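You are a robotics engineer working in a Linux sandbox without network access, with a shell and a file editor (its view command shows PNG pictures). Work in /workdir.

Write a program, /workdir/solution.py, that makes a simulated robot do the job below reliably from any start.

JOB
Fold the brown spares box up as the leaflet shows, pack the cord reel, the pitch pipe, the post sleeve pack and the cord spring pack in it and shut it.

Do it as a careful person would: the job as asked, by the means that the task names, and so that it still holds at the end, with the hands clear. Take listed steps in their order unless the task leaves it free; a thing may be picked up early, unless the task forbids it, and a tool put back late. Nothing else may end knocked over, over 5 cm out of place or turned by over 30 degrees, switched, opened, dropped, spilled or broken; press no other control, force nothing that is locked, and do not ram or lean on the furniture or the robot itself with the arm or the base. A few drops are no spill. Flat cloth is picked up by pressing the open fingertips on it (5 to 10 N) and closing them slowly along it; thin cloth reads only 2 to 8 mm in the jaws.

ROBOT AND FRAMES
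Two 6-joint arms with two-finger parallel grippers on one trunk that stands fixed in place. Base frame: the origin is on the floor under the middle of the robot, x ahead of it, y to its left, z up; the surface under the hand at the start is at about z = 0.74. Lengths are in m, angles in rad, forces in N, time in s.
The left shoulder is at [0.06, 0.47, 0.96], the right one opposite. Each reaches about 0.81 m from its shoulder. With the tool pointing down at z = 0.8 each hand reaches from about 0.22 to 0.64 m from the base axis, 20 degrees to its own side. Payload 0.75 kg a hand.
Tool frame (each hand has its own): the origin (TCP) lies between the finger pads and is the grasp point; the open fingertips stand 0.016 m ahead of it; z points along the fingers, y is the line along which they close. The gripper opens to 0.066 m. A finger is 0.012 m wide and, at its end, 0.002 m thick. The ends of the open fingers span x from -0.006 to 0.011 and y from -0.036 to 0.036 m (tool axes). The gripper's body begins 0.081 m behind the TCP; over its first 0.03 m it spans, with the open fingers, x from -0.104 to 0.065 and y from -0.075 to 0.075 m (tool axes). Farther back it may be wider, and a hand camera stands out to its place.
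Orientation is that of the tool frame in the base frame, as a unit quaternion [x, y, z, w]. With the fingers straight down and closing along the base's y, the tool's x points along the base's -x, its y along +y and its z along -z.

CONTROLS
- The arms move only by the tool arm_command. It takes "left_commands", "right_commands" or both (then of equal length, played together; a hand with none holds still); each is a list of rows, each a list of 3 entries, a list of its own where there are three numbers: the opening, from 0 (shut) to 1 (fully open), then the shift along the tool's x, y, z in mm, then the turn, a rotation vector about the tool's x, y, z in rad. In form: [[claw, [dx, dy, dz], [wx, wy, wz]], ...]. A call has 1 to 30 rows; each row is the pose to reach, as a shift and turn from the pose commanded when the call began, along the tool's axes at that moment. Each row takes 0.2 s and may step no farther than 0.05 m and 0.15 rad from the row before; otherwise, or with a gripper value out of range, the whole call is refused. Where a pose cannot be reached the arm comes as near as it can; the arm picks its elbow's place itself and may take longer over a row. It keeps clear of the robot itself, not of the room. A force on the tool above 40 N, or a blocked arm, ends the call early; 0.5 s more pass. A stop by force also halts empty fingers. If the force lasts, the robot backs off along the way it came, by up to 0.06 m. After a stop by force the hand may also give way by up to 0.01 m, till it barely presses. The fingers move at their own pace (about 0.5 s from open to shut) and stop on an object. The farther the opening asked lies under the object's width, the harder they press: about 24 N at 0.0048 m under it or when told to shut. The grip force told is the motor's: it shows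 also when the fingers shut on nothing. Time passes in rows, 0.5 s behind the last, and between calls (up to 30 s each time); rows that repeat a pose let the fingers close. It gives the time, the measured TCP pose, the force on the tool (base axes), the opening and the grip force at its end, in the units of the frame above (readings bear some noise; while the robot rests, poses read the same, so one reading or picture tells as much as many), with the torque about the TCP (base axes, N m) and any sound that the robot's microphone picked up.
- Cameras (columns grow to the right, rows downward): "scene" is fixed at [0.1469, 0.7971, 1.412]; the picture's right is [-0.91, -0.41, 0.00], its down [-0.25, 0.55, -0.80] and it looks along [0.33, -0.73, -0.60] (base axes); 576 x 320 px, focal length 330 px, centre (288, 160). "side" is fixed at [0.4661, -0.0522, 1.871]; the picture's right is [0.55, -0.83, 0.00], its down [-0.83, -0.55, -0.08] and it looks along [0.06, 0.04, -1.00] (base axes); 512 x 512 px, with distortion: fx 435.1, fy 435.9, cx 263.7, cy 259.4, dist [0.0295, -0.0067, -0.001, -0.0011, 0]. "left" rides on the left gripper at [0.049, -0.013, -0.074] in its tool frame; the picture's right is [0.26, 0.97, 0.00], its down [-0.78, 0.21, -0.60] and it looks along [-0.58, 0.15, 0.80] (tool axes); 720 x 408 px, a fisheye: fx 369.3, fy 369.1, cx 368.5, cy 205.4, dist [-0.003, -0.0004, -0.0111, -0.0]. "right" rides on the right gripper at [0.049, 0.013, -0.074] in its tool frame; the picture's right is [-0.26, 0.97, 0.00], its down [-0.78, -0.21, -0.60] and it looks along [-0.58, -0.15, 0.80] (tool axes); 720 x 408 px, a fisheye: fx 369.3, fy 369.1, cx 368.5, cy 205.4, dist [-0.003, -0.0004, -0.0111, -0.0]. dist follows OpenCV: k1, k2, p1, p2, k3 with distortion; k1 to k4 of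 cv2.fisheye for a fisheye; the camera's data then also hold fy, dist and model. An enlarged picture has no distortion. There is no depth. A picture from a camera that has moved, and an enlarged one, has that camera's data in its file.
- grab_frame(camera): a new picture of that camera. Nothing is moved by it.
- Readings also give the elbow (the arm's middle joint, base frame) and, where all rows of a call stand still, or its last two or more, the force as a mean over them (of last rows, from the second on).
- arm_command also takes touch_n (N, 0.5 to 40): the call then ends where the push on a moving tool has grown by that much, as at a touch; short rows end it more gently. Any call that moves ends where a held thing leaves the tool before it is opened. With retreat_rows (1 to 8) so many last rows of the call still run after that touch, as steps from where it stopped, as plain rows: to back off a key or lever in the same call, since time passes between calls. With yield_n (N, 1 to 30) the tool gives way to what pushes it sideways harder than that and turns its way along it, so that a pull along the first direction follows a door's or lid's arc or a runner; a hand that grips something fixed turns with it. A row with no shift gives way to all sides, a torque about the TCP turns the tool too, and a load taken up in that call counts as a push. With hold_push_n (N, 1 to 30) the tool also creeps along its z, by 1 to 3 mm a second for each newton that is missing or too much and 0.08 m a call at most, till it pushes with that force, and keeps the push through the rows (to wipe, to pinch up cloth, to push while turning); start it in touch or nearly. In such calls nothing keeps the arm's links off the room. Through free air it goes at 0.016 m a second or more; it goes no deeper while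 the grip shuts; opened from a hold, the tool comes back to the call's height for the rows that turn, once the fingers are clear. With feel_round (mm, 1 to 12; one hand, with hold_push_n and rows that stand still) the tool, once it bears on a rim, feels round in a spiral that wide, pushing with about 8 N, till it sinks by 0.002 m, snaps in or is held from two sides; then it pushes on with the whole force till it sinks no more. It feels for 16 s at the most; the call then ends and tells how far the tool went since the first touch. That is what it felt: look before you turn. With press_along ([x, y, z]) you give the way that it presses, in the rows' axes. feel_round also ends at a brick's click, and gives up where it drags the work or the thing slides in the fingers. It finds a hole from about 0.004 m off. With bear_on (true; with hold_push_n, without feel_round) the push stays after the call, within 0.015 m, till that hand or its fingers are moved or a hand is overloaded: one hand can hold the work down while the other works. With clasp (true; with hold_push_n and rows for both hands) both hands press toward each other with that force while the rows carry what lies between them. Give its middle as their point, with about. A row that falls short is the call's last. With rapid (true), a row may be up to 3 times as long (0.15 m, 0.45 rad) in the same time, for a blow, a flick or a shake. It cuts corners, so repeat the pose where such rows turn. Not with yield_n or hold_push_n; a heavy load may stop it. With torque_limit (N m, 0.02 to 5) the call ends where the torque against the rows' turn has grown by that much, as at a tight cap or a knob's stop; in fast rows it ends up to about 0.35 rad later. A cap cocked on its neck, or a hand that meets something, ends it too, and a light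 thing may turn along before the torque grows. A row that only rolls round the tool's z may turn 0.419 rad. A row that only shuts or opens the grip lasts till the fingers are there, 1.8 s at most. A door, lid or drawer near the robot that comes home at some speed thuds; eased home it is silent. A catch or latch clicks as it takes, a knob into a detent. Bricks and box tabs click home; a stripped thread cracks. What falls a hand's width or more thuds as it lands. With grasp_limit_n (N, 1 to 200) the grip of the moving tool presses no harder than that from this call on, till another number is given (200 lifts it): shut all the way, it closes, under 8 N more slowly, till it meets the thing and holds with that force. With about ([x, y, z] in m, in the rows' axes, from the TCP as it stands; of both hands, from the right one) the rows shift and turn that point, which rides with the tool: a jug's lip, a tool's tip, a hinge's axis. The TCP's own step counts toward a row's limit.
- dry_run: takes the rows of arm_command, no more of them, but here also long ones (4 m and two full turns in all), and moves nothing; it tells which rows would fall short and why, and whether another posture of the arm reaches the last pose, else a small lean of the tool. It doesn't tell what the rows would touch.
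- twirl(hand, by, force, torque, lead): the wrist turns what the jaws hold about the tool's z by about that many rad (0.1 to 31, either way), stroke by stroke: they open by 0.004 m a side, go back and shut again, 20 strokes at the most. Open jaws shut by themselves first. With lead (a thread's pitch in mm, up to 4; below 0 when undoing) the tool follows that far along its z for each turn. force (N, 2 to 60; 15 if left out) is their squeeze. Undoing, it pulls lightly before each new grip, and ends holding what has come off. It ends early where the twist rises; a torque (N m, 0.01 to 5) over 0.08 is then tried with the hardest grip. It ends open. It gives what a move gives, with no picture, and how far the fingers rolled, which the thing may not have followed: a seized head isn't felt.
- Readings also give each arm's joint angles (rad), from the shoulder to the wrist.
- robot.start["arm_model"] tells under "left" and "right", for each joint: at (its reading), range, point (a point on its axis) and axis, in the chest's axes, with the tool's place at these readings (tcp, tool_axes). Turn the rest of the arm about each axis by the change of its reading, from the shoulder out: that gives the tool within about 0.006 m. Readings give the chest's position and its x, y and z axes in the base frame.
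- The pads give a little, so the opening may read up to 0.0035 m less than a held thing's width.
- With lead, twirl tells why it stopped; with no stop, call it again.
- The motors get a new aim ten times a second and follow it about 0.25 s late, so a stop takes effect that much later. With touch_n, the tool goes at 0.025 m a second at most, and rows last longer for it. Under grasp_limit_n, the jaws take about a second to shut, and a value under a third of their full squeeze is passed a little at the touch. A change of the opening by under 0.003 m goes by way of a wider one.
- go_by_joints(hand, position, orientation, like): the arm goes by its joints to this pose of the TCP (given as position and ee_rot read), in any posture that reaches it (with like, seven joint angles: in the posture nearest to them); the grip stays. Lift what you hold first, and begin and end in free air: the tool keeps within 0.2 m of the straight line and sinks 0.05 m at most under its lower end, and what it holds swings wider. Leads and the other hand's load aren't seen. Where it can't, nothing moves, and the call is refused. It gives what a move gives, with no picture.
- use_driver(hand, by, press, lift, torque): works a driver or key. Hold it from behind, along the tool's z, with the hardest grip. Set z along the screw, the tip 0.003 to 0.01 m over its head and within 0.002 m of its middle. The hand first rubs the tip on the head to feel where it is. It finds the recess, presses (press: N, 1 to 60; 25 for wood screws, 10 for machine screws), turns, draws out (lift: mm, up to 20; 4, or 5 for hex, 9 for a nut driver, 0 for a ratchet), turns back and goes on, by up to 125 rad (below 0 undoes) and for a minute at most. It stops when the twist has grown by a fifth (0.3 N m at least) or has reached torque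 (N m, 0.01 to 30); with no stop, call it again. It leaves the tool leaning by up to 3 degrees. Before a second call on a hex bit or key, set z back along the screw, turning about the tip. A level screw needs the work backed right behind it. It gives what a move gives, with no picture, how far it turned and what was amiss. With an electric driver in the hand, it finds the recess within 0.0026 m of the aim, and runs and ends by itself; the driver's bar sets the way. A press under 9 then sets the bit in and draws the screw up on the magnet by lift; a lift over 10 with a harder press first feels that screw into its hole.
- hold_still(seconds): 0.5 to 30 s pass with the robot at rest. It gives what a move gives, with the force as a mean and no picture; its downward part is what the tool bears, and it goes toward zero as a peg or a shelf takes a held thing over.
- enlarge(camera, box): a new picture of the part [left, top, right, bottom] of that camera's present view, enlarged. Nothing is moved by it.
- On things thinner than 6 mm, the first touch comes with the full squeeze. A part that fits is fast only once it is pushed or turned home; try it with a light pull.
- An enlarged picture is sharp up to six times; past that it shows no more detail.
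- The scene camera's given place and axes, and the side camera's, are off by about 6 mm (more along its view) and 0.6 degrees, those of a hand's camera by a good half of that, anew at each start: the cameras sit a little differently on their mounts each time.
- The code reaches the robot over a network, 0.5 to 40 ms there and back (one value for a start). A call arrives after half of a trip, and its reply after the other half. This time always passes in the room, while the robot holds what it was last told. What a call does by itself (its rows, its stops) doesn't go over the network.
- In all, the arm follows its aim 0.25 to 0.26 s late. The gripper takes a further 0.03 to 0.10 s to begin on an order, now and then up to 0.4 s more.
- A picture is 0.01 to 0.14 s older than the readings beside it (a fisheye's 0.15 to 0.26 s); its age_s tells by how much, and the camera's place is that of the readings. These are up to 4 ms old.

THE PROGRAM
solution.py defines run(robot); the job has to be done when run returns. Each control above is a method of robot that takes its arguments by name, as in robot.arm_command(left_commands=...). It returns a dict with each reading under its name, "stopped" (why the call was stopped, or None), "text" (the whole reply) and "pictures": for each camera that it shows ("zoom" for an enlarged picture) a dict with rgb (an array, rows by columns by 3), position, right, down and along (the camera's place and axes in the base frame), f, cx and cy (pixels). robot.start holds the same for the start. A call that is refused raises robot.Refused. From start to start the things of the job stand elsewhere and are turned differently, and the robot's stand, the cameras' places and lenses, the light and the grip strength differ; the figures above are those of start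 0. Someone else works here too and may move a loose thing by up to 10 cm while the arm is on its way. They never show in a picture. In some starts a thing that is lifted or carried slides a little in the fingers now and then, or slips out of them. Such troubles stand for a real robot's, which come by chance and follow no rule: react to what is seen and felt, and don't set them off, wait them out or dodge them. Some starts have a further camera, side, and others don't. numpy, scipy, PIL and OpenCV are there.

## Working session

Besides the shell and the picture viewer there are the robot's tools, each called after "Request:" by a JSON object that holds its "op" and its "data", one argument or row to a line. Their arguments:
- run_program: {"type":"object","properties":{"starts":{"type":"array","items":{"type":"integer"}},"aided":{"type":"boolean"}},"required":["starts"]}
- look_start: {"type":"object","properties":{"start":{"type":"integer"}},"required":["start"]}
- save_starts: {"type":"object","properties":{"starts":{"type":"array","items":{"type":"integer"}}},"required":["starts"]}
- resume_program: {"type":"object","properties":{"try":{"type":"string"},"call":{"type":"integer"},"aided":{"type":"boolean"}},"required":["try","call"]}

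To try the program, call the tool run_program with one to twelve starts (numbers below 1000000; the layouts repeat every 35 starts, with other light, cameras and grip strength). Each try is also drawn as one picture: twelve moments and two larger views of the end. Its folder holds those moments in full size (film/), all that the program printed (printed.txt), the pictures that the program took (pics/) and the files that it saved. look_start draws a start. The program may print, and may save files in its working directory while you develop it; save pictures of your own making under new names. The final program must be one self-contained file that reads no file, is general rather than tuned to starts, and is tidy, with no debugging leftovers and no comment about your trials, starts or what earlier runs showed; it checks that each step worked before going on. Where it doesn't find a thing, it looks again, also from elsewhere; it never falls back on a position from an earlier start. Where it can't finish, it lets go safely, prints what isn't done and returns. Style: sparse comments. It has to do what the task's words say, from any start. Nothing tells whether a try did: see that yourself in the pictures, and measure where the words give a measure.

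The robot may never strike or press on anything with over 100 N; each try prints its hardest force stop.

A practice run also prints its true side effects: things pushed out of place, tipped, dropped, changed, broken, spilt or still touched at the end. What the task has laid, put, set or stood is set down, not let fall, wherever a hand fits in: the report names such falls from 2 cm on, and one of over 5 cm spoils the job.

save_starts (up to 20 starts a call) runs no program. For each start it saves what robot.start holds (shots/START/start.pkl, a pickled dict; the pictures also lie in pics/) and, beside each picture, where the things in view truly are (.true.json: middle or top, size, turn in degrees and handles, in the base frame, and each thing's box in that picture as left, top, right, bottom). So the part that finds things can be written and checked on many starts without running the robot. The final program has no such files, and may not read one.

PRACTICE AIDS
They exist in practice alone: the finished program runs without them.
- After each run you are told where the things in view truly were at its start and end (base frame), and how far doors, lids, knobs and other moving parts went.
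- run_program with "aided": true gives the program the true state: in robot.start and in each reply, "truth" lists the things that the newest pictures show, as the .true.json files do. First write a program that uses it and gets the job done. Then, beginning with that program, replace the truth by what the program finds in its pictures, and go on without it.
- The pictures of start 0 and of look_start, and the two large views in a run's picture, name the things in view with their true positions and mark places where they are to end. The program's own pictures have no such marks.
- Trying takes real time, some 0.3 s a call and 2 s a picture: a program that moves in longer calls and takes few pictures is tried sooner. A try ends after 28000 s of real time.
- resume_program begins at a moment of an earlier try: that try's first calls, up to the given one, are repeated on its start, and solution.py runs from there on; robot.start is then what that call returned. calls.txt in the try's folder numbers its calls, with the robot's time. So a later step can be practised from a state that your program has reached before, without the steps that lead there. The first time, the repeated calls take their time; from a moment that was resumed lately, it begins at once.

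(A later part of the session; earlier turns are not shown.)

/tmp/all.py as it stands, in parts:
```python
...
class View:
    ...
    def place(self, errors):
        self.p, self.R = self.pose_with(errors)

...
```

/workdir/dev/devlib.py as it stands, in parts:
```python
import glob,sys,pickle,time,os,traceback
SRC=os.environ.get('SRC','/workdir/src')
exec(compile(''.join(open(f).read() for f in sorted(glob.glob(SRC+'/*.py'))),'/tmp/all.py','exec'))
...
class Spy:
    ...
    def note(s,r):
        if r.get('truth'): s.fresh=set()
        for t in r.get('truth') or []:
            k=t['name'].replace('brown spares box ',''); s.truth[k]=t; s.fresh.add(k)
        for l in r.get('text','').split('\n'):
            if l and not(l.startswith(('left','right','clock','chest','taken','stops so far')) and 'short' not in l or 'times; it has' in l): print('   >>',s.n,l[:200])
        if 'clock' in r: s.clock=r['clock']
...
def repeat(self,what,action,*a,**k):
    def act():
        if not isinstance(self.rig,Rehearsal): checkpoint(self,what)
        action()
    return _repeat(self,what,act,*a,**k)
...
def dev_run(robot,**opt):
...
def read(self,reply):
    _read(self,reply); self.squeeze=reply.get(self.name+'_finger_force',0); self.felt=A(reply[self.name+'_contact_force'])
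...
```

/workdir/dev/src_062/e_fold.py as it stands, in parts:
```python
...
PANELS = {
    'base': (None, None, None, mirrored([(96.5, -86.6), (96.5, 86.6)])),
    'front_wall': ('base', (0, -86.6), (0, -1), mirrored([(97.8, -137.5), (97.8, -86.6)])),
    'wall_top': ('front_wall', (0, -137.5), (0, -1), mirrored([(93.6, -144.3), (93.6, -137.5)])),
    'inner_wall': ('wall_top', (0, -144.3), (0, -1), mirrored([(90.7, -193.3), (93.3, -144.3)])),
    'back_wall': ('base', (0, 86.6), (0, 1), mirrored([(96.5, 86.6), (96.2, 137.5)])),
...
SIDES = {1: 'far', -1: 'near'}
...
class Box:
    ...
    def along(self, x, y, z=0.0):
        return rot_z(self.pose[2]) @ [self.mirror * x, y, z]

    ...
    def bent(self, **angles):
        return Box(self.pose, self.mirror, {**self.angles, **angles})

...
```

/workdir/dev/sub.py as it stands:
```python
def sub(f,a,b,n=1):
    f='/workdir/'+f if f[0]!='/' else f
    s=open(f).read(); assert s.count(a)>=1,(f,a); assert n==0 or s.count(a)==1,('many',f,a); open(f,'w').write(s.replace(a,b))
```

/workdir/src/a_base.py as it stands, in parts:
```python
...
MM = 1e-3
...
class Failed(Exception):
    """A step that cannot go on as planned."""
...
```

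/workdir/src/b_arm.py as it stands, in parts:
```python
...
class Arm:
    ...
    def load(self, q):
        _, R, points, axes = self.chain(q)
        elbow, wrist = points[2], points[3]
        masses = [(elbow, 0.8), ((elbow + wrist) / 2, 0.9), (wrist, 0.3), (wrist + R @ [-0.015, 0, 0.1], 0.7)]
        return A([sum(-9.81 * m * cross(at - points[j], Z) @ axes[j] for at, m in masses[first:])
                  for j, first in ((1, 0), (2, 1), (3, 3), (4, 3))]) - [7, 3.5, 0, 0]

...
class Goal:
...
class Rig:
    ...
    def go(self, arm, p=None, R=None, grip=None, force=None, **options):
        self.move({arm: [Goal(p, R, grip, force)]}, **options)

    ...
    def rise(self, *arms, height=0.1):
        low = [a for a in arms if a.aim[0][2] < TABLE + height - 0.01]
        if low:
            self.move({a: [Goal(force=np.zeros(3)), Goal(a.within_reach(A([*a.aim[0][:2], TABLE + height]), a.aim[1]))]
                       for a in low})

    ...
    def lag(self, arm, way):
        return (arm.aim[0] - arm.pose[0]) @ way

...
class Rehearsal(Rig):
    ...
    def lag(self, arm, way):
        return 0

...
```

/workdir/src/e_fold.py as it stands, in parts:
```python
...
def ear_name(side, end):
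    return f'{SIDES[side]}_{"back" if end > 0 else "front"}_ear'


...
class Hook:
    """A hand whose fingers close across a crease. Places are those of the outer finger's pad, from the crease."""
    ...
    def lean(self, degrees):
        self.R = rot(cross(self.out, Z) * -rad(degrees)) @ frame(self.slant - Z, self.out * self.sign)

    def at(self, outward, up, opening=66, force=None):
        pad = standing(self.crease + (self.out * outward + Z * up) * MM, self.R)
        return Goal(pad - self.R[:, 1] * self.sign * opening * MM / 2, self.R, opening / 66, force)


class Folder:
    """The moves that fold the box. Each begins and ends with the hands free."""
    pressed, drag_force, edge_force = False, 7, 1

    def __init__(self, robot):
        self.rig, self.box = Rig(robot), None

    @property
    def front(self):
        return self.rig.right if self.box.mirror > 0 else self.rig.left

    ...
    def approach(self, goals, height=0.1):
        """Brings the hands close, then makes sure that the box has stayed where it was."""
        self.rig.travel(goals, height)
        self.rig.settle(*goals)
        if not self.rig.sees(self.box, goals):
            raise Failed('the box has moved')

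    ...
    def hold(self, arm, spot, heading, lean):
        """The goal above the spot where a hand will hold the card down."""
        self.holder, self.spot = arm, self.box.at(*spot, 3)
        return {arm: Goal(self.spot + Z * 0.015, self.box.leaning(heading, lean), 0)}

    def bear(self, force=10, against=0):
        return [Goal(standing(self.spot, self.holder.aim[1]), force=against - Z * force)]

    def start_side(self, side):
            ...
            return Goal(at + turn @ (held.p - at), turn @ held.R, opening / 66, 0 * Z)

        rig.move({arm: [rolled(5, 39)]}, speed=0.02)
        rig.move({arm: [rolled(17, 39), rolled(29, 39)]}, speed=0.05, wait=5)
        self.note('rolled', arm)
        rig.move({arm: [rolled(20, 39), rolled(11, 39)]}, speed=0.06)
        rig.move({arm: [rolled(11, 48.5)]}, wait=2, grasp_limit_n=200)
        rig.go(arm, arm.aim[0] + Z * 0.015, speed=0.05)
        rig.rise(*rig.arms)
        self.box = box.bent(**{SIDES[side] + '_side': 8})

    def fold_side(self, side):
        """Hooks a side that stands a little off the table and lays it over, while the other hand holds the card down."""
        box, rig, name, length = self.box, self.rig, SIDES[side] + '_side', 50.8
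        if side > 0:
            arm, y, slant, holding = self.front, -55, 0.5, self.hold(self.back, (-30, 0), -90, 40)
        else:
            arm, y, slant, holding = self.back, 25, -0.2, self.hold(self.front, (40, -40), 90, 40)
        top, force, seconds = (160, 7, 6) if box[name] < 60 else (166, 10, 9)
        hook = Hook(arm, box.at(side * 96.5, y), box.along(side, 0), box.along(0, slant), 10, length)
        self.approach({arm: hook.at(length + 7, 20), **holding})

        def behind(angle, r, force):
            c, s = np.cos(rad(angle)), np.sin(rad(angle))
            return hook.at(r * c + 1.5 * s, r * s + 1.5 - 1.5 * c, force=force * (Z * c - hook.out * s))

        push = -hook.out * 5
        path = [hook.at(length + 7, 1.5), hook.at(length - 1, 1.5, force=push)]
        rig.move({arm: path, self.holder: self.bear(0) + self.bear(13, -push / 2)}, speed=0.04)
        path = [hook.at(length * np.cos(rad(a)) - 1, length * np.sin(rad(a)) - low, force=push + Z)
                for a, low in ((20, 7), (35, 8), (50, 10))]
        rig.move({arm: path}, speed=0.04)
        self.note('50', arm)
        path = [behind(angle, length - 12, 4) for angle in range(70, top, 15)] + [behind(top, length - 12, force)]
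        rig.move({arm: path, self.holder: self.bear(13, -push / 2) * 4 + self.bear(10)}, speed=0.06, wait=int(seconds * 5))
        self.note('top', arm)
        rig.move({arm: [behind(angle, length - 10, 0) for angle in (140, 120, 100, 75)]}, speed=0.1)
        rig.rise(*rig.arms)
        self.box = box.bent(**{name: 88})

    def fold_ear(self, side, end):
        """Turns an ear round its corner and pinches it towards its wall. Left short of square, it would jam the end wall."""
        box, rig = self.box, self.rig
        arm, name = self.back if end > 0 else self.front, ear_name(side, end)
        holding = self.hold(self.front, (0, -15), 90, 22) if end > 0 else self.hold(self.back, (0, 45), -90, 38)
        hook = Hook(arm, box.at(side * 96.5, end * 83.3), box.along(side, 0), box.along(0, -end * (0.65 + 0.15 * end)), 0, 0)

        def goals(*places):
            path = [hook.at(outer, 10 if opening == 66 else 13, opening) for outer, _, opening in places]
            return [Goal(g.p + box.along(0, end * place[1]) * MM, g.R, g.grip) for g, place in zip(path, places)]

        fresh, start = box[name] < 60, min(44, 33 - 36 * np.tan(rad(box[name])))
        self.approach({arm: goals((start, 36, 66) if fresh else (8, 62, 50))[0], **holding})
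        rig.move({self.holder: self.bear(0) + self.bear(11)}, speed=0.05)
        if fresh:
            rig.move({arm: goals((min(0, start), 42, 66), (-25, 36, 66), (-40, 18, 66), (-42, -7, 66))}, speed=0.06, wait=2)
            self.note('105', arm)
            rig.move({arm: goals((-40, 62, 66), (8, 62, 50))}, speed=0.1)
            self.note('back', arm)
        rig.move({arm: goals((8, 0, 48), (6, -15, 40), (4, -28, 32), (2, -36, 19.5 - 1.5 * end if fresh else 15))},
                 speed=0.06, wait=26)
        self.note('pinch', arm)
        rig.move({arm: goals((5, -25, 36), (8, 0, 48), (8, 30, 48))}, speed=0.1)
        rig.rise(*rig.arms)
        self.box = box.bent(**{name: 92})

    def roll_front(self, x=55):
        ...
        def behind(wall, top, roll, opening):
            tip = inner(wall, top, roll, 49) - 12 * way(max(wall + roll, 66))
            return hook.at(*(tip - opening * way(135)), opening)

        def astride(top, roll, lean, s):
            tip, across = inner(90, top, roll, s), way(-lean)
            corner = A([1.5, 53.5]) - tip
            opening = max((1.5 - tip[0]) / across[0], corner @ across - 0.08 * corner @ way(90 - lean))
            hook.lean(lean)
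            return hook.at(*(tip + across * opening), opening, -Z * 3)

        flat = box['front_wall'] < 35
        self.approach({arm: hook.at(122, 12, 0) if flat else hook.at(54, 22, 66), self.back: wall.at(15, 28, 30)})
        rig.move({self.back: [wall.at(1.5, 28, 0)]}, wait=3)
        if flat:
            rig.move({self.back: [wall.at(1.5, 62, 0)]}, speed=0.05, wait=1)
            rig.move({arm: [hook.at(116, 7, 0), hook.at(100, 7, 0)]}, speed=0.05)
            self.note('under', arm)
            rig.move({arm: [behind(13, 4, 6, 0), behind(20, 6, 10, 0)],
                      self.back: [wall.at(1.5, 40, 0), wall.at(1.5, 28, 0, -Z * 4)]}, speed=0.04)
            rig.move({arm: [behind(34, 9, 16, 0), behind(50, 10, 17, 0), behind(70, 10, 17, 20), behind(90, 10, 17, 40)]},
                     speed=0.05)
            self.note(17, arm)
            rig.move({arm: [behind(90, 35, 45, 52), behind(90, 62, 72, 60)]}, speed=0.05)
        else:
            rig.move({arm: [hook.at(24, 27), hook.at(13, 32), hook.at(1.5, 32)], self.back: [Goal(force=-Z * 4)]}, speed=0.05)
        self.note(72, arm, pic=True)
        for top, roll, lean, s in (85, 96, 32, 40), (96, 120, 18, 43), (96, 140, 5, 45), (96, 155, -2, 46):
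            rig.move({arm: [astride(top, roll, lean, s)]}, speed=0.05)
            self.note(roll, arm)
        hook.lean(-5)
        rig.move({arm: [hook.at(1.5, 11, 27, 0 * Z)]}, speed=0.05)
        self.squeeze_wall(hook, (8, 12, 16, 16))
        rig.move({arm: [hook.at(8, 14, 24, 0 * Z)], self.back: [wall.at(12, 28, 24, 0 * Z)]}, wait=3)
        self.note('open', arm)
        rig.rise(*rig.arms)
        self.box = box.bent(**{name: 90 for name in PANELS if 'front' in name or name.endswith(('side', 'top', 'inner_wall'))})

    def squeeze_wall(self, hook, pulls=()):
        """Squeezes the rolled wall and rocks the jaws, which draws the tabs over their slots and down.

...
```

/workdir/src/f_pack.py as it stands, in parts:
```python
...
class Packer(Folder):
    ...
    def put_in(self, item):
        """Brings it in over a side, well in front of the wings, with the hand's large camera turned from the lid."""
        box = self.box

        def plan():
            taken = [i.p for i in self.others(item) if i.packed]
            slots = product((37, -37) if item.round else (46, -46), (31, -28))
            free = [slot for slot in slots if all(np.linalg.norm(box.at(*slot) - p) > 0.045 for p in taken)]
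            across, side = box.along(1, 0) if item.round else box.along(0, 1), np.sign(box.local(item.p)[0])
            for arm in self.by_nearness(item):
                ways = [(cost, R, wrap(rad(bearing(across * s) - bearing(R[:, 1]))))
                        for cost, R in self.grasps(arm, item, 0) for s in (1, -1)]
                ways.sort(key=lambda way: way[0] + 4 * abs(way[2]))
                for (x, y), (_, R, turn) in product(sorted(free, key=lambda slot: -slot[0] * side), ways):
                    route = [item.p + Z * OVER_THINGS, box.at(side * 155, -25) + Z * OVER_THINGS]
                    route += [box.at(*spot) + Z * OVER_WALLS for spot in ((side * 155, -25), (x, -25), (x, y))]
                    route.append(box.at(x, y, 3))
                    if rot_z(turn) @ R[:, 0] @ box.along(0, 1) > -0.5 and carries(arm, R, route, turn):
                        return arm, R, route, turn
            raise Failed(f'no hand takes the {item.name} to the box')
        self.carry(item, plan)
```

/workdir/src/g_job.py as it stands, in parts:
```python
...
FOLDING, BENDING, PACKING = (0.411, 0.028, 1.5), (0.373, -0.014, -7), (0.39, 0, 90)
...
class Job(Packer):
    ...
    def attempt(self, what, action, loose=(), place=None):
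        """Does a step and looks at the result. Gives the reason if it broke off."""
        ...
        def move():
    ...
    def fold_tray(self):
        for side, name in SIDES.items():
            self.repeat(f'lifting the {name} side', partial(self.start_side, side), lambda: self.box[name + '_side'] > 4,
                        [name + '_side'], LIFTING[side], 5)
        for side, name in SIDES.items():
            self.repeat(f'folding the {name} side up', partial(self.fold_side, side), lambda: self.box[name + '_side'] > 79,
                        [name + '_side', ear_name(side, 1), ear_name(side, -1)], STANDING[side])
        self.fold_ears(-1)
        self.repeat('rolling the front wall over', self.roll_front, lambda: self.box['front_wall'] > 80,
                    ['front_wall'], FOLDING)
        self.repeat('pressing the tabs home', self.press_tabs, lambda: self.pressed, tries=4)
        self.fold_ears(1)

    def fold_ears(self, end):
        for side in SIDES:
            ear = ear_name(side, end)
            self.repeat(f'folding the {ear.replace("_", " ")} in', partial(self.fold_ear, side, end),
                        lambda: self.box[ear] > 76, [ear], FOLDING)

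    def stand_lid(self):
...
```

```bash
cd /workdir; cat > /tmp/e1.py <<'E'
import sys; sys.path.insert(0,'dev')
from sub import sub
F='src/e_fold.py'
sub(F,"pressed, drag_force, edge_force = False, 7, 1","pressed, caught, drag_force, edge_force = False, False, 7, 1")
sub(F,"top, force, seconds = (160, 7, 6) if","top, force, seconds = (159 + side, 7, 6) if")
sub(F,'''        """Turns an ear round its corner and pinches it towards its wall. Left short of square, it would jam the end wall."""
''','''        """Turns an ear round its corner and pinches it towards its side. Left short of square, it would jam the end wall.

        The finger rises as it pushes, which lifts the ear's tip over the slot in the base."""
''')
sub(F,'''            path = [hook.at(outer, 10 if opening == 66 else 13, opening) for outer, _, opening in places]
            return [Goal(g.p + box.along(0, end * place[1]) * MM, g.R, g.grip) for g, place in zip(path, places)]
''','''            path = [(hook.at(outer, up, opening), beyond) for outer, beyond, up, opening in places]
            return [Goal(g.p + box.along(0, end * beyond) * MM, g.R, g.grip) for g, beyond in path]
''')
sub(F,"goals((start, 36, 66) if fresh else (8, 62, 50))[0]","goals((start, 36, 10, 66) if fresh else (8, 62, 12, 50))[0]")
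sub(F,'''            rig.move({arm: goals((min(0, start), 42, 66), (-25, 36, 66), (-40, 18, 66), (-42, -7, 66))}, speed=0.06, wait=2)
''','''            rig.move({arm: goals((min(0, start), 42, 10, 66), (-25, 36, 10, 66), (-40, 18, 11, 66), (-42, -7, 17, 66))},
                     speed=0.06, wait=2)
''')
sub(F,"goals((-40, 62, 66), (8, 62, 50))}","goals((-41, 15, 22, 66), (-40, 62, 22, 66), (8, 62, 12, 50))}")
sub(F,'''        rig.move({arm: goals((8, 0, 48), (6, -15, 40), (4, -28, 32), (2, -36, 19.5 - 1.5 * end if fresh else 15))},
                 speed=0.06, wait=26)
        self.note('pinch', arm)
        rig.move({arm: goals((5, -25, 36), (8, 0, 48), (8, 30, 48))}, speed=0.1)
        rig.rise(*rig.arms)
        self.box = box.bent(**{name: 92})
''','''        tight = 19.5 - 1.5 * end if fresh else 15
        rig.move({arm: goals((8, 26, 11, 48), (8, 0, 17, 48), (6, -15, 19, 40), (4, -28, 17, 32), (2, -36, 14, tight))},
                 speed=0.06, wait=26)
        self.note('pinch', arm)
        self.caught = end < 0 and rig.lag(arm, box.along(0, 1)) > 0.0055
        rig.move({arm: goals((5, -25, 15, 36), (8, 0, 21, 48), (8, 30, 24, 48))}, speed=0.1)
        rig.rise(*rig.arms)
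        self.box = box.bent(**{name: 92})

    def free_ear(self, side):
        """Leans a side outward, which draws the tip of its front ear out of the slot."""
        box, rig, arm = self.box, self.rig, self.front
        hook = Hook(arm, box.at(side * 96.5, -50), box.along(side, 0), box.along(0, 0.5), 0, 0)
        self.approach({arm: hook.at(-20, 40, 0), **self.hold(self.back, (0, 45), -90, 38)})
        rig.move({self.holder: self.bear(0) + self.bear(11)}, speed=0.05)
        rig.move({arm: [hook.at(7, 40, 0)]}, speed=0.04, wait=3)
        self.note('leant', arm)
        rig.go(arm, hook.at(-15, 40, 0).p, speed=0.04)
        rig.rise(*rig.arms)
''')
sub(F,'''        flat = box['front_wall'] < 35
        self.approach({arm: hook.at(122, 12, 0) if flat else hook.at(54, 22, 66), self.back: wall.at(15, 28, 30)})
''','''        flat, rolled, kink = box['front_wall'] < 35, box['inner_wall'] > 60, box['wall_top']
        stages = (34, 9, 16, 0), (50, 10, 17, 0), (70, 10, 17, 20), (90, 10, 17, 40), (90, 35, 45, 52), (90, 62, 72, 60)
        raising = [behind(angle, max(top, kink), max(roll, kink + 8), opening)
                   for angle, top, roll, opening in stages if angle > min(box['front_wall'], 85) - 16]
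        outside = Goal(raising[0].p + hook.out * 0.025, hook.R, raising[0].grip)
        self.approach({arm: hook.at(54, 22, 66) if rolled else hook.at(122, 12, 0) if flat else outside,
                       self.back: wall.at(15, 28, 30)})
''')
sub(F,'''        if flat:
            rig.move({self.back: [wall.at(1.5, 62, 0)]}''','''        if flat and not rolled:
            rig.move({self.back: [wall.at(1.5, 62, 0)]}''')
sub(F,'''            rig.move({arm: [behind(34, 9, 16, 0), behind(50, 10, 17, 0), behind(70, 10, 17, 20), behind(90, 10, 17, 40)]},
                     speed=0.05)
            self.note(17, arm)
            rig.move({arm: [behind(90, 35, 45, 52), behind(90, 62, 72, 60)]}, speed=0.05)
        else:
            rig.move({arm: [hook.at(24, 27), hook.at(13, 32), hook.at(1.5, 32)], self.back: [Goal(force=-Z * 4)]}, speed=0.05)
''','''        rig.move({arm: [hook.at(24, 27), hook.at(13, 32), hook.at(1.5, 32)] if rolled else raising,
                  self.back: [Goal(force=-Z * 4)]}, speed=0.05)
        if not rolled:
            self.box = box.bent(front_wall=50, wall_top=40, inner_wall=8)  # as it springs back if the roll breaks off
''')
sub(F,'''        hook.lean(-5)
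        rig.move({arm: [hook.at(1.5, 11, 27, 0 * Z)]}, speed=0.05)
''','''        self.box = box.bent(**{name: 90 for name in PANELS if 'front' in name or name.endswith(('side', 'top', 'inner_wall'))})
        hook.lean(-5)
        rig.move({arm: [hook.at(1.5, 11, 27, 0 * Z)]}, speed=0.05)
''')
sub(F,'''        rig.rise(*rig.arms)
        self.box = box.bent(**{name: 90 for name in PANELS if 'front' in name or name.endswith(('side', 'top', 'inner_wall'))})

''','''        rig.rise(*rig.arms)

''')
G='src/g_job.py'
sub(G,'''        self.repeat('rolling the front wall over', self.roll_front, lambda: self.box['front_wall'] > 80,
                    ['front_wall'], FOLDING)
''','''        self.repeat('rolling the front wall over', self.roll_front,
                    lambda: self.box['front_wall'] > 80 and self.box['inner_wall'] > 60, ['front_wall'], FOLDING, 4,
                    lambda _: self.free_ears(SIDES if 0 < self.box['inner_wall'] < 60 else ()))
''')
sub(G,'''                        lambda: self.box[ear] > 76, [ear], FOLDING)
''','''                        lambda: self.box[ear] > 76 and not self.caught, [ear], FOLDING, 4,
                        lambda _: self.free_ears([side] if self.box[ear] > 76 else ()))

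    def free_ears(self, sides):
        for side in sides:
            self.attempt(f'freeing the {SIDES[side]} front ear', partial(self.free_ear, side), [ear_name(side, -1)], FOLDING)
''')
P='src/f_pack.py'
sub(P,"slots = product((37, -37) if item.round else (46, -46), (31, -28))","slots = product((37, -37), (31, -28))")
E
python3 /tmp/e1.py && ./fk.sh 0 | tail -1; ./fk.sh 10 | tail -1; grep -n "shift, spread" src/g_job.py; cat fk.sh; sed -n 150,230p dev/devlib.py
```

```text
[394] t=840 END
[371] t=805 END
139:        shift, spread = (self.slide, [0.012, 0.02, 8]) if self.box['front_wall'] > 60 else (self.drag, [0.004, 0.012, 2])
cat src/*.py > /tmp/all.py; python3 dev/fakerun.py "$@" 2>&1 | awk '/^\[|^start/{printf "\n%s",$0;next}{printf " |%s",$0}' | sed 's/  */ /g; s/real=[0-9]* //; s/ elbow=[0-9]*//; s/ low=[0-9]*//'; echo
    ax=[np.linspace(a,b,max(2,int(np.ceil((b-a)/step))+1)) for a,b in(x,y,z)]
    P=np.stack(np.meshgrid(*ax,indexing='ij'),-1); m=np.ones(P.shape[:3],bool); m[1:-1,1:-1,1:-1]=False
    return P[m]*MM
DBODY=np.vstack([_grid((-25,22),(-75,75),(-130,-97)),_grid((-107,-55),(-22,22),(-145,-105)),_grid((-55,-25),(-15,15),(-150,-120)),_grid((27,62),(-30,30),(-125,-88)),_grid((-28,25),(-30,30),(-235,-130),20)])
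def hand_cloud(arm,q,grip):
    p,R=arm.tip(q); o=grip*33; F=[]
    for d in(0,12,25,40,55,75,97):
        w=6+min(d,60)*0.3; t=2+min(d,75)*0.38
        for s in(-1,1):
            for x in(-w,0,w): F+=[(x,s*(o+d*0.08),-d),(x,s*(o+t),-d)]
    P=np.vstack([A(F)*MM,DBODY])@R.T+p
    pts=arm.chain(q)[2]; e,w=pts[2],pts[3]; ax=unit(w-e); u=unit(cross(ax,Z)); v=cross(ax,u)
    return np.vstack([P,A([e+(w-e)*s+0.035*(u*np.cos(a)+v*np.sin(a)) for s in np.linspace(0,1.08,12) for a in np.arange(6)*np.pi/3])])
def _cloud():
    K,P=[],[]
    for k,(_,_,_,o) in enumerate(PANELS.values()):
        o=A(o,np.float32)
        for x in np.arange(o[:,0].min(),o[:,0].max()+6,6):
            for y in np.arange(o[:,1].min(),o[:,1].max()+6,6):
                if cv2.pointPolygonTest(o,(float(x),float(y)),True)>-1.5: K.append(k); P.append((x,y,1.5))
    return A(K),A(P)
CLOUD=_cloud()
def watched(rig):
    w=rig.__dict__.get('watch',{}); rig.watch={}
    return ' '.join(f'{k}={v*1000:.0f}' for k,v in w.items())
_play,_swing=Rig.play,Rig.swing
def _watched(self,rows,**k):
    w=self.__dict__.setdefault('watch',{}); job=self.__dict__.get('job')
    T=cKDTree(job.box.points(*CLOUD)) if self.__dict__.get('swinging') and job and job.box else None
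    for i in range(len(next(iter(rows.values())))):
        C={a:hand_cloud(a,rows[a][i][4],rows[a][i][2]) if a in rows else hand_cloud(a,a.aim_q,a.grip) for a in self.arms}
        P=np.vstack(list(C.values()))
        for key,val in(('handsS' if self.__dict__.get('swinging') else 'hands',cKDTree(C[self.left]).query(C[self.right],distance_upper_bound=0.2)[0].min()),('plat',np.hypot(np.maximum(P[:,0]-0.18,0),np.maximum(P[:,2]-0.833,0)).min()),
                       ('-foot',-(P[:,0]-(P[:,2]-TABLE)*0.45)[np.abs(P[:,1])<0.4].max(initial=0)),('low',min(c[84:,2].min() for c in C.values())-TABLE),('elbow',min(rows[a][i][4][2] for a in rows)/10),('q4',min(rows[a][i][4][4] for a in rows)/10),
                       ('box',min(T.query(C[a],distance_upper_bound=0.2)[0].min() for a in rows) if T else 9)):
            w[key]=min(w.get(key,0.999),val)
    return _play(self,rows,**k)
def _swung(self,*a,**k):
    self.swinging=True
    try: return _swing(self,*a,**k)
    finally: self.swinging=False
class Fake:
    Refused=RuntimeError
    def __init__(s,start):
        s.arms={n:Arm(n) for n in('left','right')}; s.cmd={}; s.g={}; s.n=0; s.t=0
        for n,a in s.arms.items(): s.cmd[n]=(A(start[n+'_position']),Rotation.from_quat(start[n+'_ee_rot']).as_matrix()); s.g[n]=1
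        s.start={**s.reply(),'pictures':start['pictures']}
    def reply(s):
        r={'stopped':None,'text':'','clock':s.t}
        for n,a in s.arms.items():
            p,R=s.cmd[n]; q=a.solve(p+R@TIP,R)
            if q is None: q=s.__dict__[n]
            s.__dict__[n]=q; j=np.insert(q*a.signs,2,0)
            r.update({n+'_position':p,n+'_ee_rot':Rotation.from_matrix(R).as_quat(),n+'_joint angles':j,n+'_grip_width':max(0.003,s.g[n]*0.066) if abs(s.g[n]*66-39)>0.1 else 0.044,n+'_contact_force':[0,0,0]})
        return r
    def arm_command(s,**k):
        for n in s.arms:
            if n+'_commands' in k:
                rows=k[n+'_commands']; g,d,w=rows[-1]; p,R=s.cmd[n]; s.cmd[n]=(p+R@A(d)*MM,R@rot(w)); s.g[n]=g
        s.t+=0.5+0.2*len(rows)
        return s.reply()
    def go_by_joints(s,**k): return s.reply()
def draw(v,box,e=None):
    im=v.data['rgb'][:,:,::-1].copy()
    for c in np.split(v.project(box.outlines()),np.flatnonzero(np.diff(CORNERS[0]))+1): cv2.polylines(im,[(c*16).astype(np.int32)],True,(255,255,0),1,cv2.LINE_AA,4)
    if e is not None:
        for p in e.uv: cv2.circle(im,(int(p[0]*16),int(p[1]*16)),24,(0,0,255),-1,cv2.LINE_AA,4)
    return im
def classes(v):
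    cl=v.data['rgb'][:,:,::-1]//3; cl[v.pale]=255; cl[v.card]=(0,140,255); cl[v.table]=(0,120,0); return cl

Y=np.eye(3)[1]
_read=Arm.read
def read(self,reply):
    _read(self,reply); self.squeeze=reply.get(self.name+'_finger_force',0); self.felt=A(reply[self.name+'_contact_force'])
Arm.read=read
```

```bash
cd /workdir; cat > /tmp/e2.py <<'E'
import sys; sys.path.insert(0,'dev')
from sub import sub
F='src/e_fold.py'
sub(F,"tight = 19.5 - 1.5 * end if fresh else 15","tight = 19.5 - 1.5 * end if box[name] < 70 else 15")
P='src/f_pack.py'
sub(P,"            slots = product((37, -37), (31, -28))\n","            aside = 37 if item.round else 73 - item.size[0] / MM / 2\n            slots = product((aside, -aside), (31, -28))\n")
sub(P,'''        """Brings it in over a side, well in front of the wings, with the hand's large camera turned from the lid."""''','''        """Brings it in over a side, well in front of the wings, with the hand's large camera turned from the lid.

        A gap is left along the sides for the wings to come down in."""''')
E
python3 /tmp/e2.py
cat > dev/variants.py <<'E'
import shutil,os
def make(name,*pairs):
    d=f'/workdir/dev/var_{name}'; shutil.rmtree(d,ignore_errors=True); shutil.copytree('/workdir/src',d)
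    s=open(d+'/e_fold.py').read()
    for a,b in pairs:
        assert s.count(a)==1,(name,a,s.count(a)); s=s.replace(a,b)
    open(d+'/e_fold.py','w').write(s)
ONCE="if not isinstance(rig,Rehearsal) and not self.__dict__.get('broke'): self.broke=1; raise Failed('injected')"
make('catch',("(159 + side, 7, 6)","(163 - 3 * side, 7, 6)"),
     ("            path = [(hook.at(outer, up, opening), beyond)","            path = [(hook.at(outer, (30 - up if up < 20 else 10) if side < 0 and end < 0 and not self.__dict__.get('first') else up, opening), beyond)"),
     ("        self.box = box.bent(**{name: 92})\n","        self.box = box.bent(**{name: 92})\n        if side < 0 and not isinstance(rig,Rehearsal): self.first = 1\n"))
make('roll1',("            self.note(roll, arm)\n","            self.note(roll, arm)\n            "+ONCE+"\n"))
make('roll3',("            self.note(roll, arm)\n","            self.note(roll, arm)\n            "+ONCE.replace('if not','if roll==140 and not',1)+"\n"))
make('raise',("        rig.move({arm: [hook.at(24, 27)","        if not isinstance(rig,Rehearsal) and not self.__dict__.get('broke'): rig.move({arm: raising[:4]},speed=0.05); self.broke=1; raise Failed('injected')\n        rig.move({arm: [hook.at(24, 27)"))
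E
python3 dev/variants.py; ./fk.sh 0 | tail -1; for v in catch roll1 roll3 raise; do SRC=/workdir/dev/var_$v ./fk.sh 0 | grep -v "^\[.*\(aside\|packing\)" | cut -c1-230 | sed -n '/front ear/,/back ear/p' | head -12; done
cat > solution.py <<'E'
import sys,os; sys.path.insert(0,'/workdir/dev')
V={24:'catch',56:'catch',4:'catch',55:'catch',8:'roll1',11:'roll1',51:'roll3',58:'raise'}
n=os.getcwd().split('start')[-1]
if n.isdigit() and int(n) in V: os.environ['SRC']='/workdir/dev/var_'+V[int(n)]
from devlib import *
def run(robot):
    print(os.getcwd(),SRC)
    dev_run(robot,trust=False,pics=False,notes=True,stop='back ear')
E
```

```text
[394] t=840 END
[108] t=207 folding the far front ear in | handsS=50 plat=158 -foot=-537 q4=59 box=60 hands=50
[118] t=232 folding the near front ear in | handsS=45 plat=55 -foot=-458 q4=40 box=57 hands=74
[130] t=266 rolling the front wall over | handsS=25 plat=216 -foot=-545 q4=70 box=49 hands=29
[148] t=300 pressing the tabs home | handsS=62 plat=164 -foot=-511 q4=99 box=48 hands=96
[163] t=327 folding the far back ear in | handsS=42 plat=154 -foot=-554 q4=65 box=60 hands=39
[108] t=207 folding the far front ear in | handsS=50 plat=158 -foot=-537 q4=59 box=60 hands=50
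[118] t=231 folding the near front ear in | handsS=45 plat=55 -foot=-458 q4=38 box=57 hands=74
[130] t=266 rolling the front wall over | [138] FAILED: injected |Once more, rolling the front wall over: injected. | handsS=69 plat=216 -foot=-545 q4=70 box=49 hands=54
[149] t=296 freeing the far front ear | handsS=43 plat=158 -foot=-533 q4=59 box=40 hands=42
[156] t=310 freeing the near front ear | handsS=40 plat=56 -foot=-458 q4=44 box=40 hands=42
[163] t=325 rolling the front wall over | handsS=25 plat=220 -foot=-545 q4=70 box=23 hands=29
[178] t=353 pressing the tabs home | handsS=62 plat=164 -foot=-511 q4=99 box=48 hands=96
[193] t=380 folding the far back ear in | handsS=42 plat=154 -foot=-554 q4=65 box=60 hands=39
[108] t=207 folding the far front ear in | handsS=50 plat=158 -foot=-537 q4=59 box=60 hands=50
[118] t=231 folding the near front ear in | handsS=45 plat=55 -foot=-458 q4=38 box=57 hands=74
[130] t=266 rolling the front wall over | [140] FAILED: injected |Once more, rolling the front wall over: injected. | handsS=41 plat=216 -foot=-545 q4=70 box=49 hands=34
[152] t=300 freeing the far front ear | handsS=43 plat=158 -foot=-533 q4=59 box=40 hands=42
[159] t=314 freeing the near front ear | handsS=40 plat=56 -foot=-458 q4=44 box=40 hands=42
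[166] t=329 rolling the front wall over | handsS=25 plat=220 -foot=-545 q4=70 box=23 hands=29
[181] t=357 pressing the tabs home | handsS=62 plat=164 -foot=-511 q4=99 box=48 hands=96
[196] t=384 folding the far back ear in | handsS=42 plat=154 -foot=-554 q4=65 box=60 hands=39
[108] t=207 folding the far front ear in | handsS=50 plat=158 -foot=-537 q4=59 box=60 hands=50
[118] t=231 folding the near front ear in | handsS=45 plat=55 -foot=-458 q4=38 box=57 hands=74
[130] t=266 rolling the front wall over | [137] FAILED: injected |Once more, rolling the front wall over: injected. | handsS=65 plat=216 -foot=-545 q4=78 box=49 hands=91
[145] t=290 rolling the front wall over | handsS=25 plat=216 -foot=-545 q4=70 box=49 hands=29
[163] t=324 pressing the tabs home | handsS=62 plat=164 -foot=-511 q4=99 box=48 hands=96
[178] t=351 folding the far back ear in | handsS=42 plat=154 -foot=-554 q4=65 box=60 hands=39
```

```bash
cd /workdir; ls shots | tr '\n' ' '; cat > solution.py <<'E'
import sys,os,pickle; sys.path.insert(0,'/workdir/dev')
import numpy as np
V={24:'catch',15:'catch',4:'catch',3:'catch',8:'roll1',11:'roll1',1:'roll3',9:'raise'}
def run(robot):
    for n,v in V.items():
        s=pickle.load(open(f'/workdir/shots/{n}/start.pkl','rb'))
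        if all(np.abs(np.array(s[k])-robot.start[k]).max()<0.0015 for k in('left_position','right_position')): os.environ['SRC']='/workdir/dev/var_'+v
    import devlib
    print(devlib.SRC)
    devlib.dev_run(robot,trust=False,pics=False,notes=True,stop='back ear')
E
python3 - <<'E'
import pickle
for n in (24,15,4,3,8,11,1,9,2,14,13,10):
    s=pickle.load(open(f'/workdir/shots/{n}/start.pkl','rb')); print(n,s['left_position'],s['right_position'])
E
```

```text
0 1 10 11 12 13 14 15 16 17 18 19 2 20 21 22 23 24 25 26 27 28 29 3 30 31 32 33 34 4 5 6 7 8 9 24 [0.3718, 0.2408, 1.0445] [0.3309, -0.1258, 1.0148]
15 [0.3282, 0.1326, 1.0049] [0.2701, -0.1052, 1.0629]
4 [0.3169, 0.1589, 1.0529] [0.2605, -0.1267, 1.0736]
3 [0.3722, 0.1909, 1.024] [0.3343, -0.1164, 0.9898]
8 [0.4009, 0.1183, 0.9662] [0.3254, -0.1403, 1.0538]
11 [0.3333, 0.121, 1.0218] [0.3813, -0.1698, 0.9734]
1 [0.3744, 0.1863, 1.0012] [0.2741, -0.0965, 1.0657]
9 [0.3975, 0.1285, 0.9708] [0.3618, -0.2101, 1.0077]
2 [0.4287, 0.3047, 0.972] [0.3461, -0.0732, 1.0015]
14 [0.344, 0.0839, 0.9887] [0.3221, -0.1481, 1.0444]
13 [0.332, 0.1228, 0.9904] [0.3588, -0.2148, 1.0559]
10 [0.4392, 0.3077, 1.0364] [0.344, -0.0817, 1.0077]
```

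Request:
{"op": "run_program", "data": {
  "starts": [115,2,14,13,24,15,4,3,8,11,1,9],
  "aided": true
}}

```text
start 115: the program ran to its end; ended at 439 s after 322 calls; force stops 1, the hardest at 40 N; side effects: none; picture: runs/099_start115/film.png
truly, at the start (base frame, m): brown spares box middle [0.397, 0.056, 0.741], turned 24.0 degrees; cord reel middle [0.543, 0.493, 0.751], turned -127.0 degrees; brown spares box inside top [0.396, 0.057, 0.743], turned 24.0 degrees; pitch pipe middle [0.27, 0.447, 0.749], turned -93.0 degrees; post sleeve pack middle [0.281, -0.283, 0.75], turned -109.0 degrees; cord spring pack middle [0.437, -0.394, 0.749], turned -122.0 degrees; brown spares box left front ear middle [0.331, -0.097, 0.741], turned to -0.0 degrees (shut 90.0, open 0.0); brown spares box left side middle [0.285, 0.006, 0.741], turned to 0.0 degrees (shut 90.0, open 0.0); brown spares box front wall middle [0.442, -0.047, 0.741], turned to -0.0 degrees (shut 90.0, open 0.0); brown spares box wall top middle [0.454, -0.074, 0.741], turned to -0.0 degrees (shut 90.0, open 0.0); brown spares box left back ear middle [0.24, 0.108, 0.741], turned to 0.0 degrees (shut 90.0, open 0.0); brown spares box inner wall middle [0.466, -0.1, 0.741], turned to -0.0 degrees (shut 90.0, open 0.0); brown spares box back wall middle [0.352, 0.158, 0.741], turned to -0.0 degrees (shut 90.0, open 0.0); brown spares box lid middle [0.308, 0.256, 0.741], turned to 0.0 degrees (shut 90.0, open 0.0); brown spares box right lid wing middle [0.409, 0.304, 0.741], turned to 0.0 degrees (shut 90.0, open 0.0); brown spares box right front ear middle [0.554, 0.002, 0.741], turned to -0.0 degrees (shut 90.0, open 0.0)
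truly, at the end (base frame, m): brown spares box middle [0.422, -0.026, 0.742], turned -3.0 degrees; cord reel middle [0.543, 0.493, 0.751], turned -127.0 degrees; brown spares box inside top [0.422, -0.024, 0.743], turned -3.0 degrees; pitch pipe middle [0.27, 0.447, 0.749], turned -93.0 degrees; post sleeve pack middle [0.281, -0.283, 0.75], turned -109.0 degrees; cord spring pack middle [0.456, -0.452, 0.749], turned -126.0 degrees; brown spares box wall top middle [0.418, -0.11, 0.793], turned to 90.0 degrees (shut 90.0, open 0.0); brown spares box front wall middle [0.418, -0.113, 0.767], turned to 89.4 degrees (shut 90.0, open 0.0); brown spares box inner wall middle [0.418, -0.106, 0.767], turned to 89.2 degrees (shut 90.0, open 0.0); brown spares box left front ear middle [0.351, -0.106, 0.767], turned to 89.6 degrees (shut 90.0, open 0.0); brown spares box right front ear middle [0.485, -0.112, 0.767], turned to 89.6 degrees (shut 90.0, open 0.0); brown spares box right back ear middle [0.538, 0.076, 0.767], turned to -31.3 degrees (shut 90.0, open 0.0); brown spares box left back ear middle [0.317, 0.087, 0.767], turned to -27.3 degrees (shut 90.0, open 0.0); brown spares box lid middle [0.432, 0.193, 0.741], turned to 0.0 degrees (shut 90.0, open 0.0); brown spares box back wall middle [0.427, 0.086, 0.742], turned to -0.0 degrees (shut 90.0, open 0.0); brown spares box right lid wing middle [0.544, 0.191, 0.742], turned to 0.2 degrees (shut 90.0, open 0.0)
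truly, parts that move: brown spares box left front ear turns from 90 (shut) to 0 (open) degrees: -0 at the start, -56.8 to 156.7 on the way, 89.6 at the end; brown spares box left side turns from 90 (shut) to 0 (open) degrees: 0 at the start, -0.1 to 154.3 on the way, 89.8 at the end; brown spares box front wall turns from 90 (shut) to 0 (open) degrees: -0 at the start, -0 to 90.5 on the way, 89.4 at the end; brown spares box wall top turns from 90 (shut) to 0 (open) degrees: -0 at the start, -0 to 97.5 on the way, 90 at the end; brown spares box left back ear turns from 90 (shut) to 0 (open) degrees: 0 at the start, -56.8 to 1.4 on the way, -27.3 at the end; brown spares box inner wall turns from 90 (shut) to 0 (open) degrees: -0 at the start, -0 to 109.8 on the way, 89.2 at the end; brown spares box back wall turns from 90 (shut) to 0 (open) degrees: -0 at the start, -0.3 to 0.2 on the way, -0 at the end; brown spares box lid turns from 90 (shut) to 0 (open) degrees: 0 at the start, -0.1 to 0 on the way, 0 at the end
/workdir/src
halted

start 2: the program ran to its end; ended at 451 s after 330 calls; force stops 0; side effects: none; picture: runs/099_start2/film.png
truly, at the start (base frame, m): brown spares box middle [0.395, 0.125, 0.741], turned 154.0 degrees; cord reel middle [0.444, 0.397, 0.751], turned -47.0 degrees; brown spares box inside top [0.394, 0.123, 0.743], turned 154.0 degrees; pitch pipe middle [0.598, 0.412, 0.749], turned -116.0 degrees; post sleeve pack middle [0.476, -0.25, 0.75], turned -134.0 degrees; cord spring pack middle [0.608, -0.254, 0.749], turned -126.0 degrees; brown spares box inner wall middle [0.47, 0.277, 0.741], turned to -0.0 degrees (shut 90.0, open 0.0); brown spares box wall top middle [0.458, 0.251, 0.741], turned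 to -0.0 degrees (shut 90.0, open 0.0); brown spares box front wall middle [0.445, 0.225, 0.741], turned to -0.0 degrees (shut 90.0, open 0.0); brown spares box right front ear middle [0.335, 0.279, 0.741], turned to -0.0 degrees (shut 90.0, open 0.0); brown spares box lid middle [0.298, -0.072, 0.741], turned to -0.0 degrees (shut 90.0, open 0.0); brown spares box left lid wing middle [0.397, -0.124, 0.741], turned to 0.0 degrees (shut 90.0, open 0.0); brown spares box back wall middle [0.345, 0.024, 0.741], turned to -0.0 degrees (shut 90.0, open 0.0); brown spares box left back ear middle [0.455, -0.03, 0.741], turned to 0.0 degrees (shut 90.0, open 0.0); brown spares box lid flap middle [0.253, -0.164, 0.741], turned to 0.0 degrees (shut 90.0, open 0.0); brown spares box left front ear middle [0.554, 0.172, 0.741], turned to -0.0 degrees (shut 90.0, open 0.0)
truly, at the end (base frame, m): brown spares box middle [0.427, 0.039, 0.741], turned -178.0 degrees; cord reel middle [0.442, 0.448, 0.751], turned -39.0 degrees; brown spares box inside top [0.427, 0.037, 0.743], turned -178.0 degrees; pitch pipe middle [0.598, 0.412, 0.749], turned -116.0 degrees; post sleeve pack middle [0.561, -0.339, 0.75], turned -147.0 degrees; cord spring pack middle [0.588, -0.431, 0.749], turned -143.0 degrees; brown spares box wall top middle [0.424, 0.122, 0.793], turned to 88.6 degrees (shut 90.0, open 0.0); brown spares box front wall middle [0.424, 0.125, 0.767], turned to 89.4 degrees (shut 90.0, open 0.0); brown spares box inner wall middle [0.424, 0.118, 0.768], turned to 90.6 degrees (shut 90.0, open 0.0); brown spares box left front ear middle [0.491, 0.124, 0.767], turned to 89.6 degrees (shut 90.0, open 0.0); brown spares box right front ear middle [0.356, 0.119, 0.767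], turned to 89.6 degrees (shut 90.0, open 0.0); brown spares box left back ear middle [0.535, -0.068, 0.767], turned to -15.6 degrees (shut 90.0, open 0.0); brown spares box right back ear middle [0.324, -0.075, 0.767], turned to -22.3 degrees (shut 90.0, open 0.0); brown spares box lid middle [0.435, -0.18, 0.742], turned to -0.0 degrees (shut 90.0, open 0.0); brown spares box back wall middle [0.431, -0.074, 0.742], turned to 0.0 degrees (shut 90.0, open 0.0); brown spares box left side middle [0.523, 0.042, 0.767], turned to 90.9 degrees (shut 90.0, open 0.0)
truly, parts that move: brown spares box inner wall turns from 90 (shut) to 0 (open) degrees: -0 at the start, -0 to 109.1 on the way, 90.6 at the end; brown spares box wall top turns from 90 (shut) to 0 (open) degrees: -0 at the start, -0 to 98.3 on the way, 88.6 at the end; brown spares box front wall turns from 90 (shut) to 0 (open) degrees: -0 at the start, -0 to 90.6 on the way, 89.4 at the end; brown spares box right front ear turns from 90 (shut) to 0 (open) degrees: -0 at the start, -49.7 to 156.7 on the way, 89.6 at the end; brown spares box lid turns from 90 (shut) to 0 (open) degrees: -0 at the start, -0.1 to 0.1 on the way, -0 at the end; brown spares box left lid wing turns from 90 (shut) to 0 (open) degrees: 0 at the start, 0 to 0.3 on the way, 0.3 at the end; brown spares box back wall turns from 90 (shut) to 0 (open) degrees: -0 at the start, -0.3 to 0.2 on the way, 0 at the end; brown spares box left back ear turns from 90 (shut) to 0 (open) degrees: 0 at the start, -37.5 to 1.3 on the way, -15.6 at the end
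/workdir/src
halted

start 14: the program ran to its end; ended at 453 s after 330 calls; force stops 1, the hardest at 40 N; side effects: none; picture: runs/099_start14/film.png
truly, at the start (base frame, m): brown spares box middle [0.504, -0.015, 0.741], turned -177.0 degrees; cord reel middle [0.434, 0.31, 0.751], turned 174.0 degrees; brown spares box inside top [0.504, -0.016, 0.743], turned -177.0 degrees; pitch pipe middle [0.533, 0.308, 0.749], turned -8.0 degrees; post sleeve pack middle [0.345, -0.37, 0.75], turned -53.0 degrees; cord spring pack middle [0.599, -0.424, 0.749], turned 93.0 degrees; brown spares box right front ear middle [0.376, 0.091, 0.741], turned to -0.0 degrees (shut 90.0, open 0.0); brown spares box right side middle [0.382, -0.021, 0.741], turned to 0.0 degrees (shut 90.0, open 0.0); brown spares box front wall middle [0.498, 0.097, 0.741], turned to -0.0 degrees (shut 90.0, open 0.0); brown spares box wall top middle [0.497, 0.126, 0.741], turned to -0.0 degrees (shut 90.0, open 0.0); brown spares box inner wall middle [0.495, 0.155, 0.741], turned to -0.0 degrees (shut 90.0, open 0.0); brown spares box right back ear middle [0.387, -0.132, 0.741], turned to 0.0 degrees (shut 90.0, open 0.0); brown spares box right lid wing middle [0.403, -0.243, 0.741], turned to 0.0 degrees (shut 90.0, open 0.0); brown spares box back wall middle [0.509, -0.127, 0.741], turned to -0.0 degrees (shut 90.0, open 0.0); brown spares box lid middle [0.515, -0.234, 0.741], turned to 0.0 degrees (shut 90.0, open 0.0); brown spares box left front ear middle [0.62, 0.104, 0.741], turned to -0.0 degrees (shut 90.0, open 0.0)
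truly, at the end (base frame, m): brown spares box middle [0.425, 0.044, 0.741], turned -178.0 degrees; cord reel middle [0.375, 0.31, 0.751], turned 171.0 degrees; brown spares box inside top [0.425, 0.042, 0.743], turned -178.0 degrees; pitch pipe middle [0.533, 0.308, 0.749], turned -8.0 degrees; post sleeve pack middle [0.343, -0.475, 0.75], turned -73.0 degrees; cord spring pack middle [0.599, -0.424, 0.749], turned 93.0 degrees; brown spares box wall top middle [0.422, 0.127, 0.793], turned to 88.4 degrees (shut 90.0, open 0.0); brown spares box front wall middle [0.422, 0.131, 0.767], turned to 89.4 degrees (shut 90.0, open 0.0); brown spares box inner wall middle [0.422, 0.123, 0.768], turned to 90.8 degrees (shut 90.0, open 0.0); brown spares box right front ear middle [0.354, 0.125, 0.767], turned to 89.6 degrees (shut 90.0, open 0.0); brown spares box left front ear middle [0.489, 0.13, 0.767], turned to 89.6 degrees (shut 90.0, open 0.0); brown spares box right back ear middle [0.323, -0.07, 0.767], turned to -18.6 degrees (shut 90.0, open 0.0); brown spares box left back ear middle [0.541, -0.059, 0.767], turned to -32.9 degrees (shut 90.0, open 0.0); brown spares box lid middle [0.433, -0.175, 0.742], turned to -0.0 degrees (shut 90.0, open 0.0); brown spares box back wall middle [0.429, -0.068, 0.742], turned to 0.0 degrees (shut 90.0, open 0.0); brown spares box right side middle [0.328, 0.04, 0.767], turned to 89.2 degrees (shut 90.0, open 0.0)
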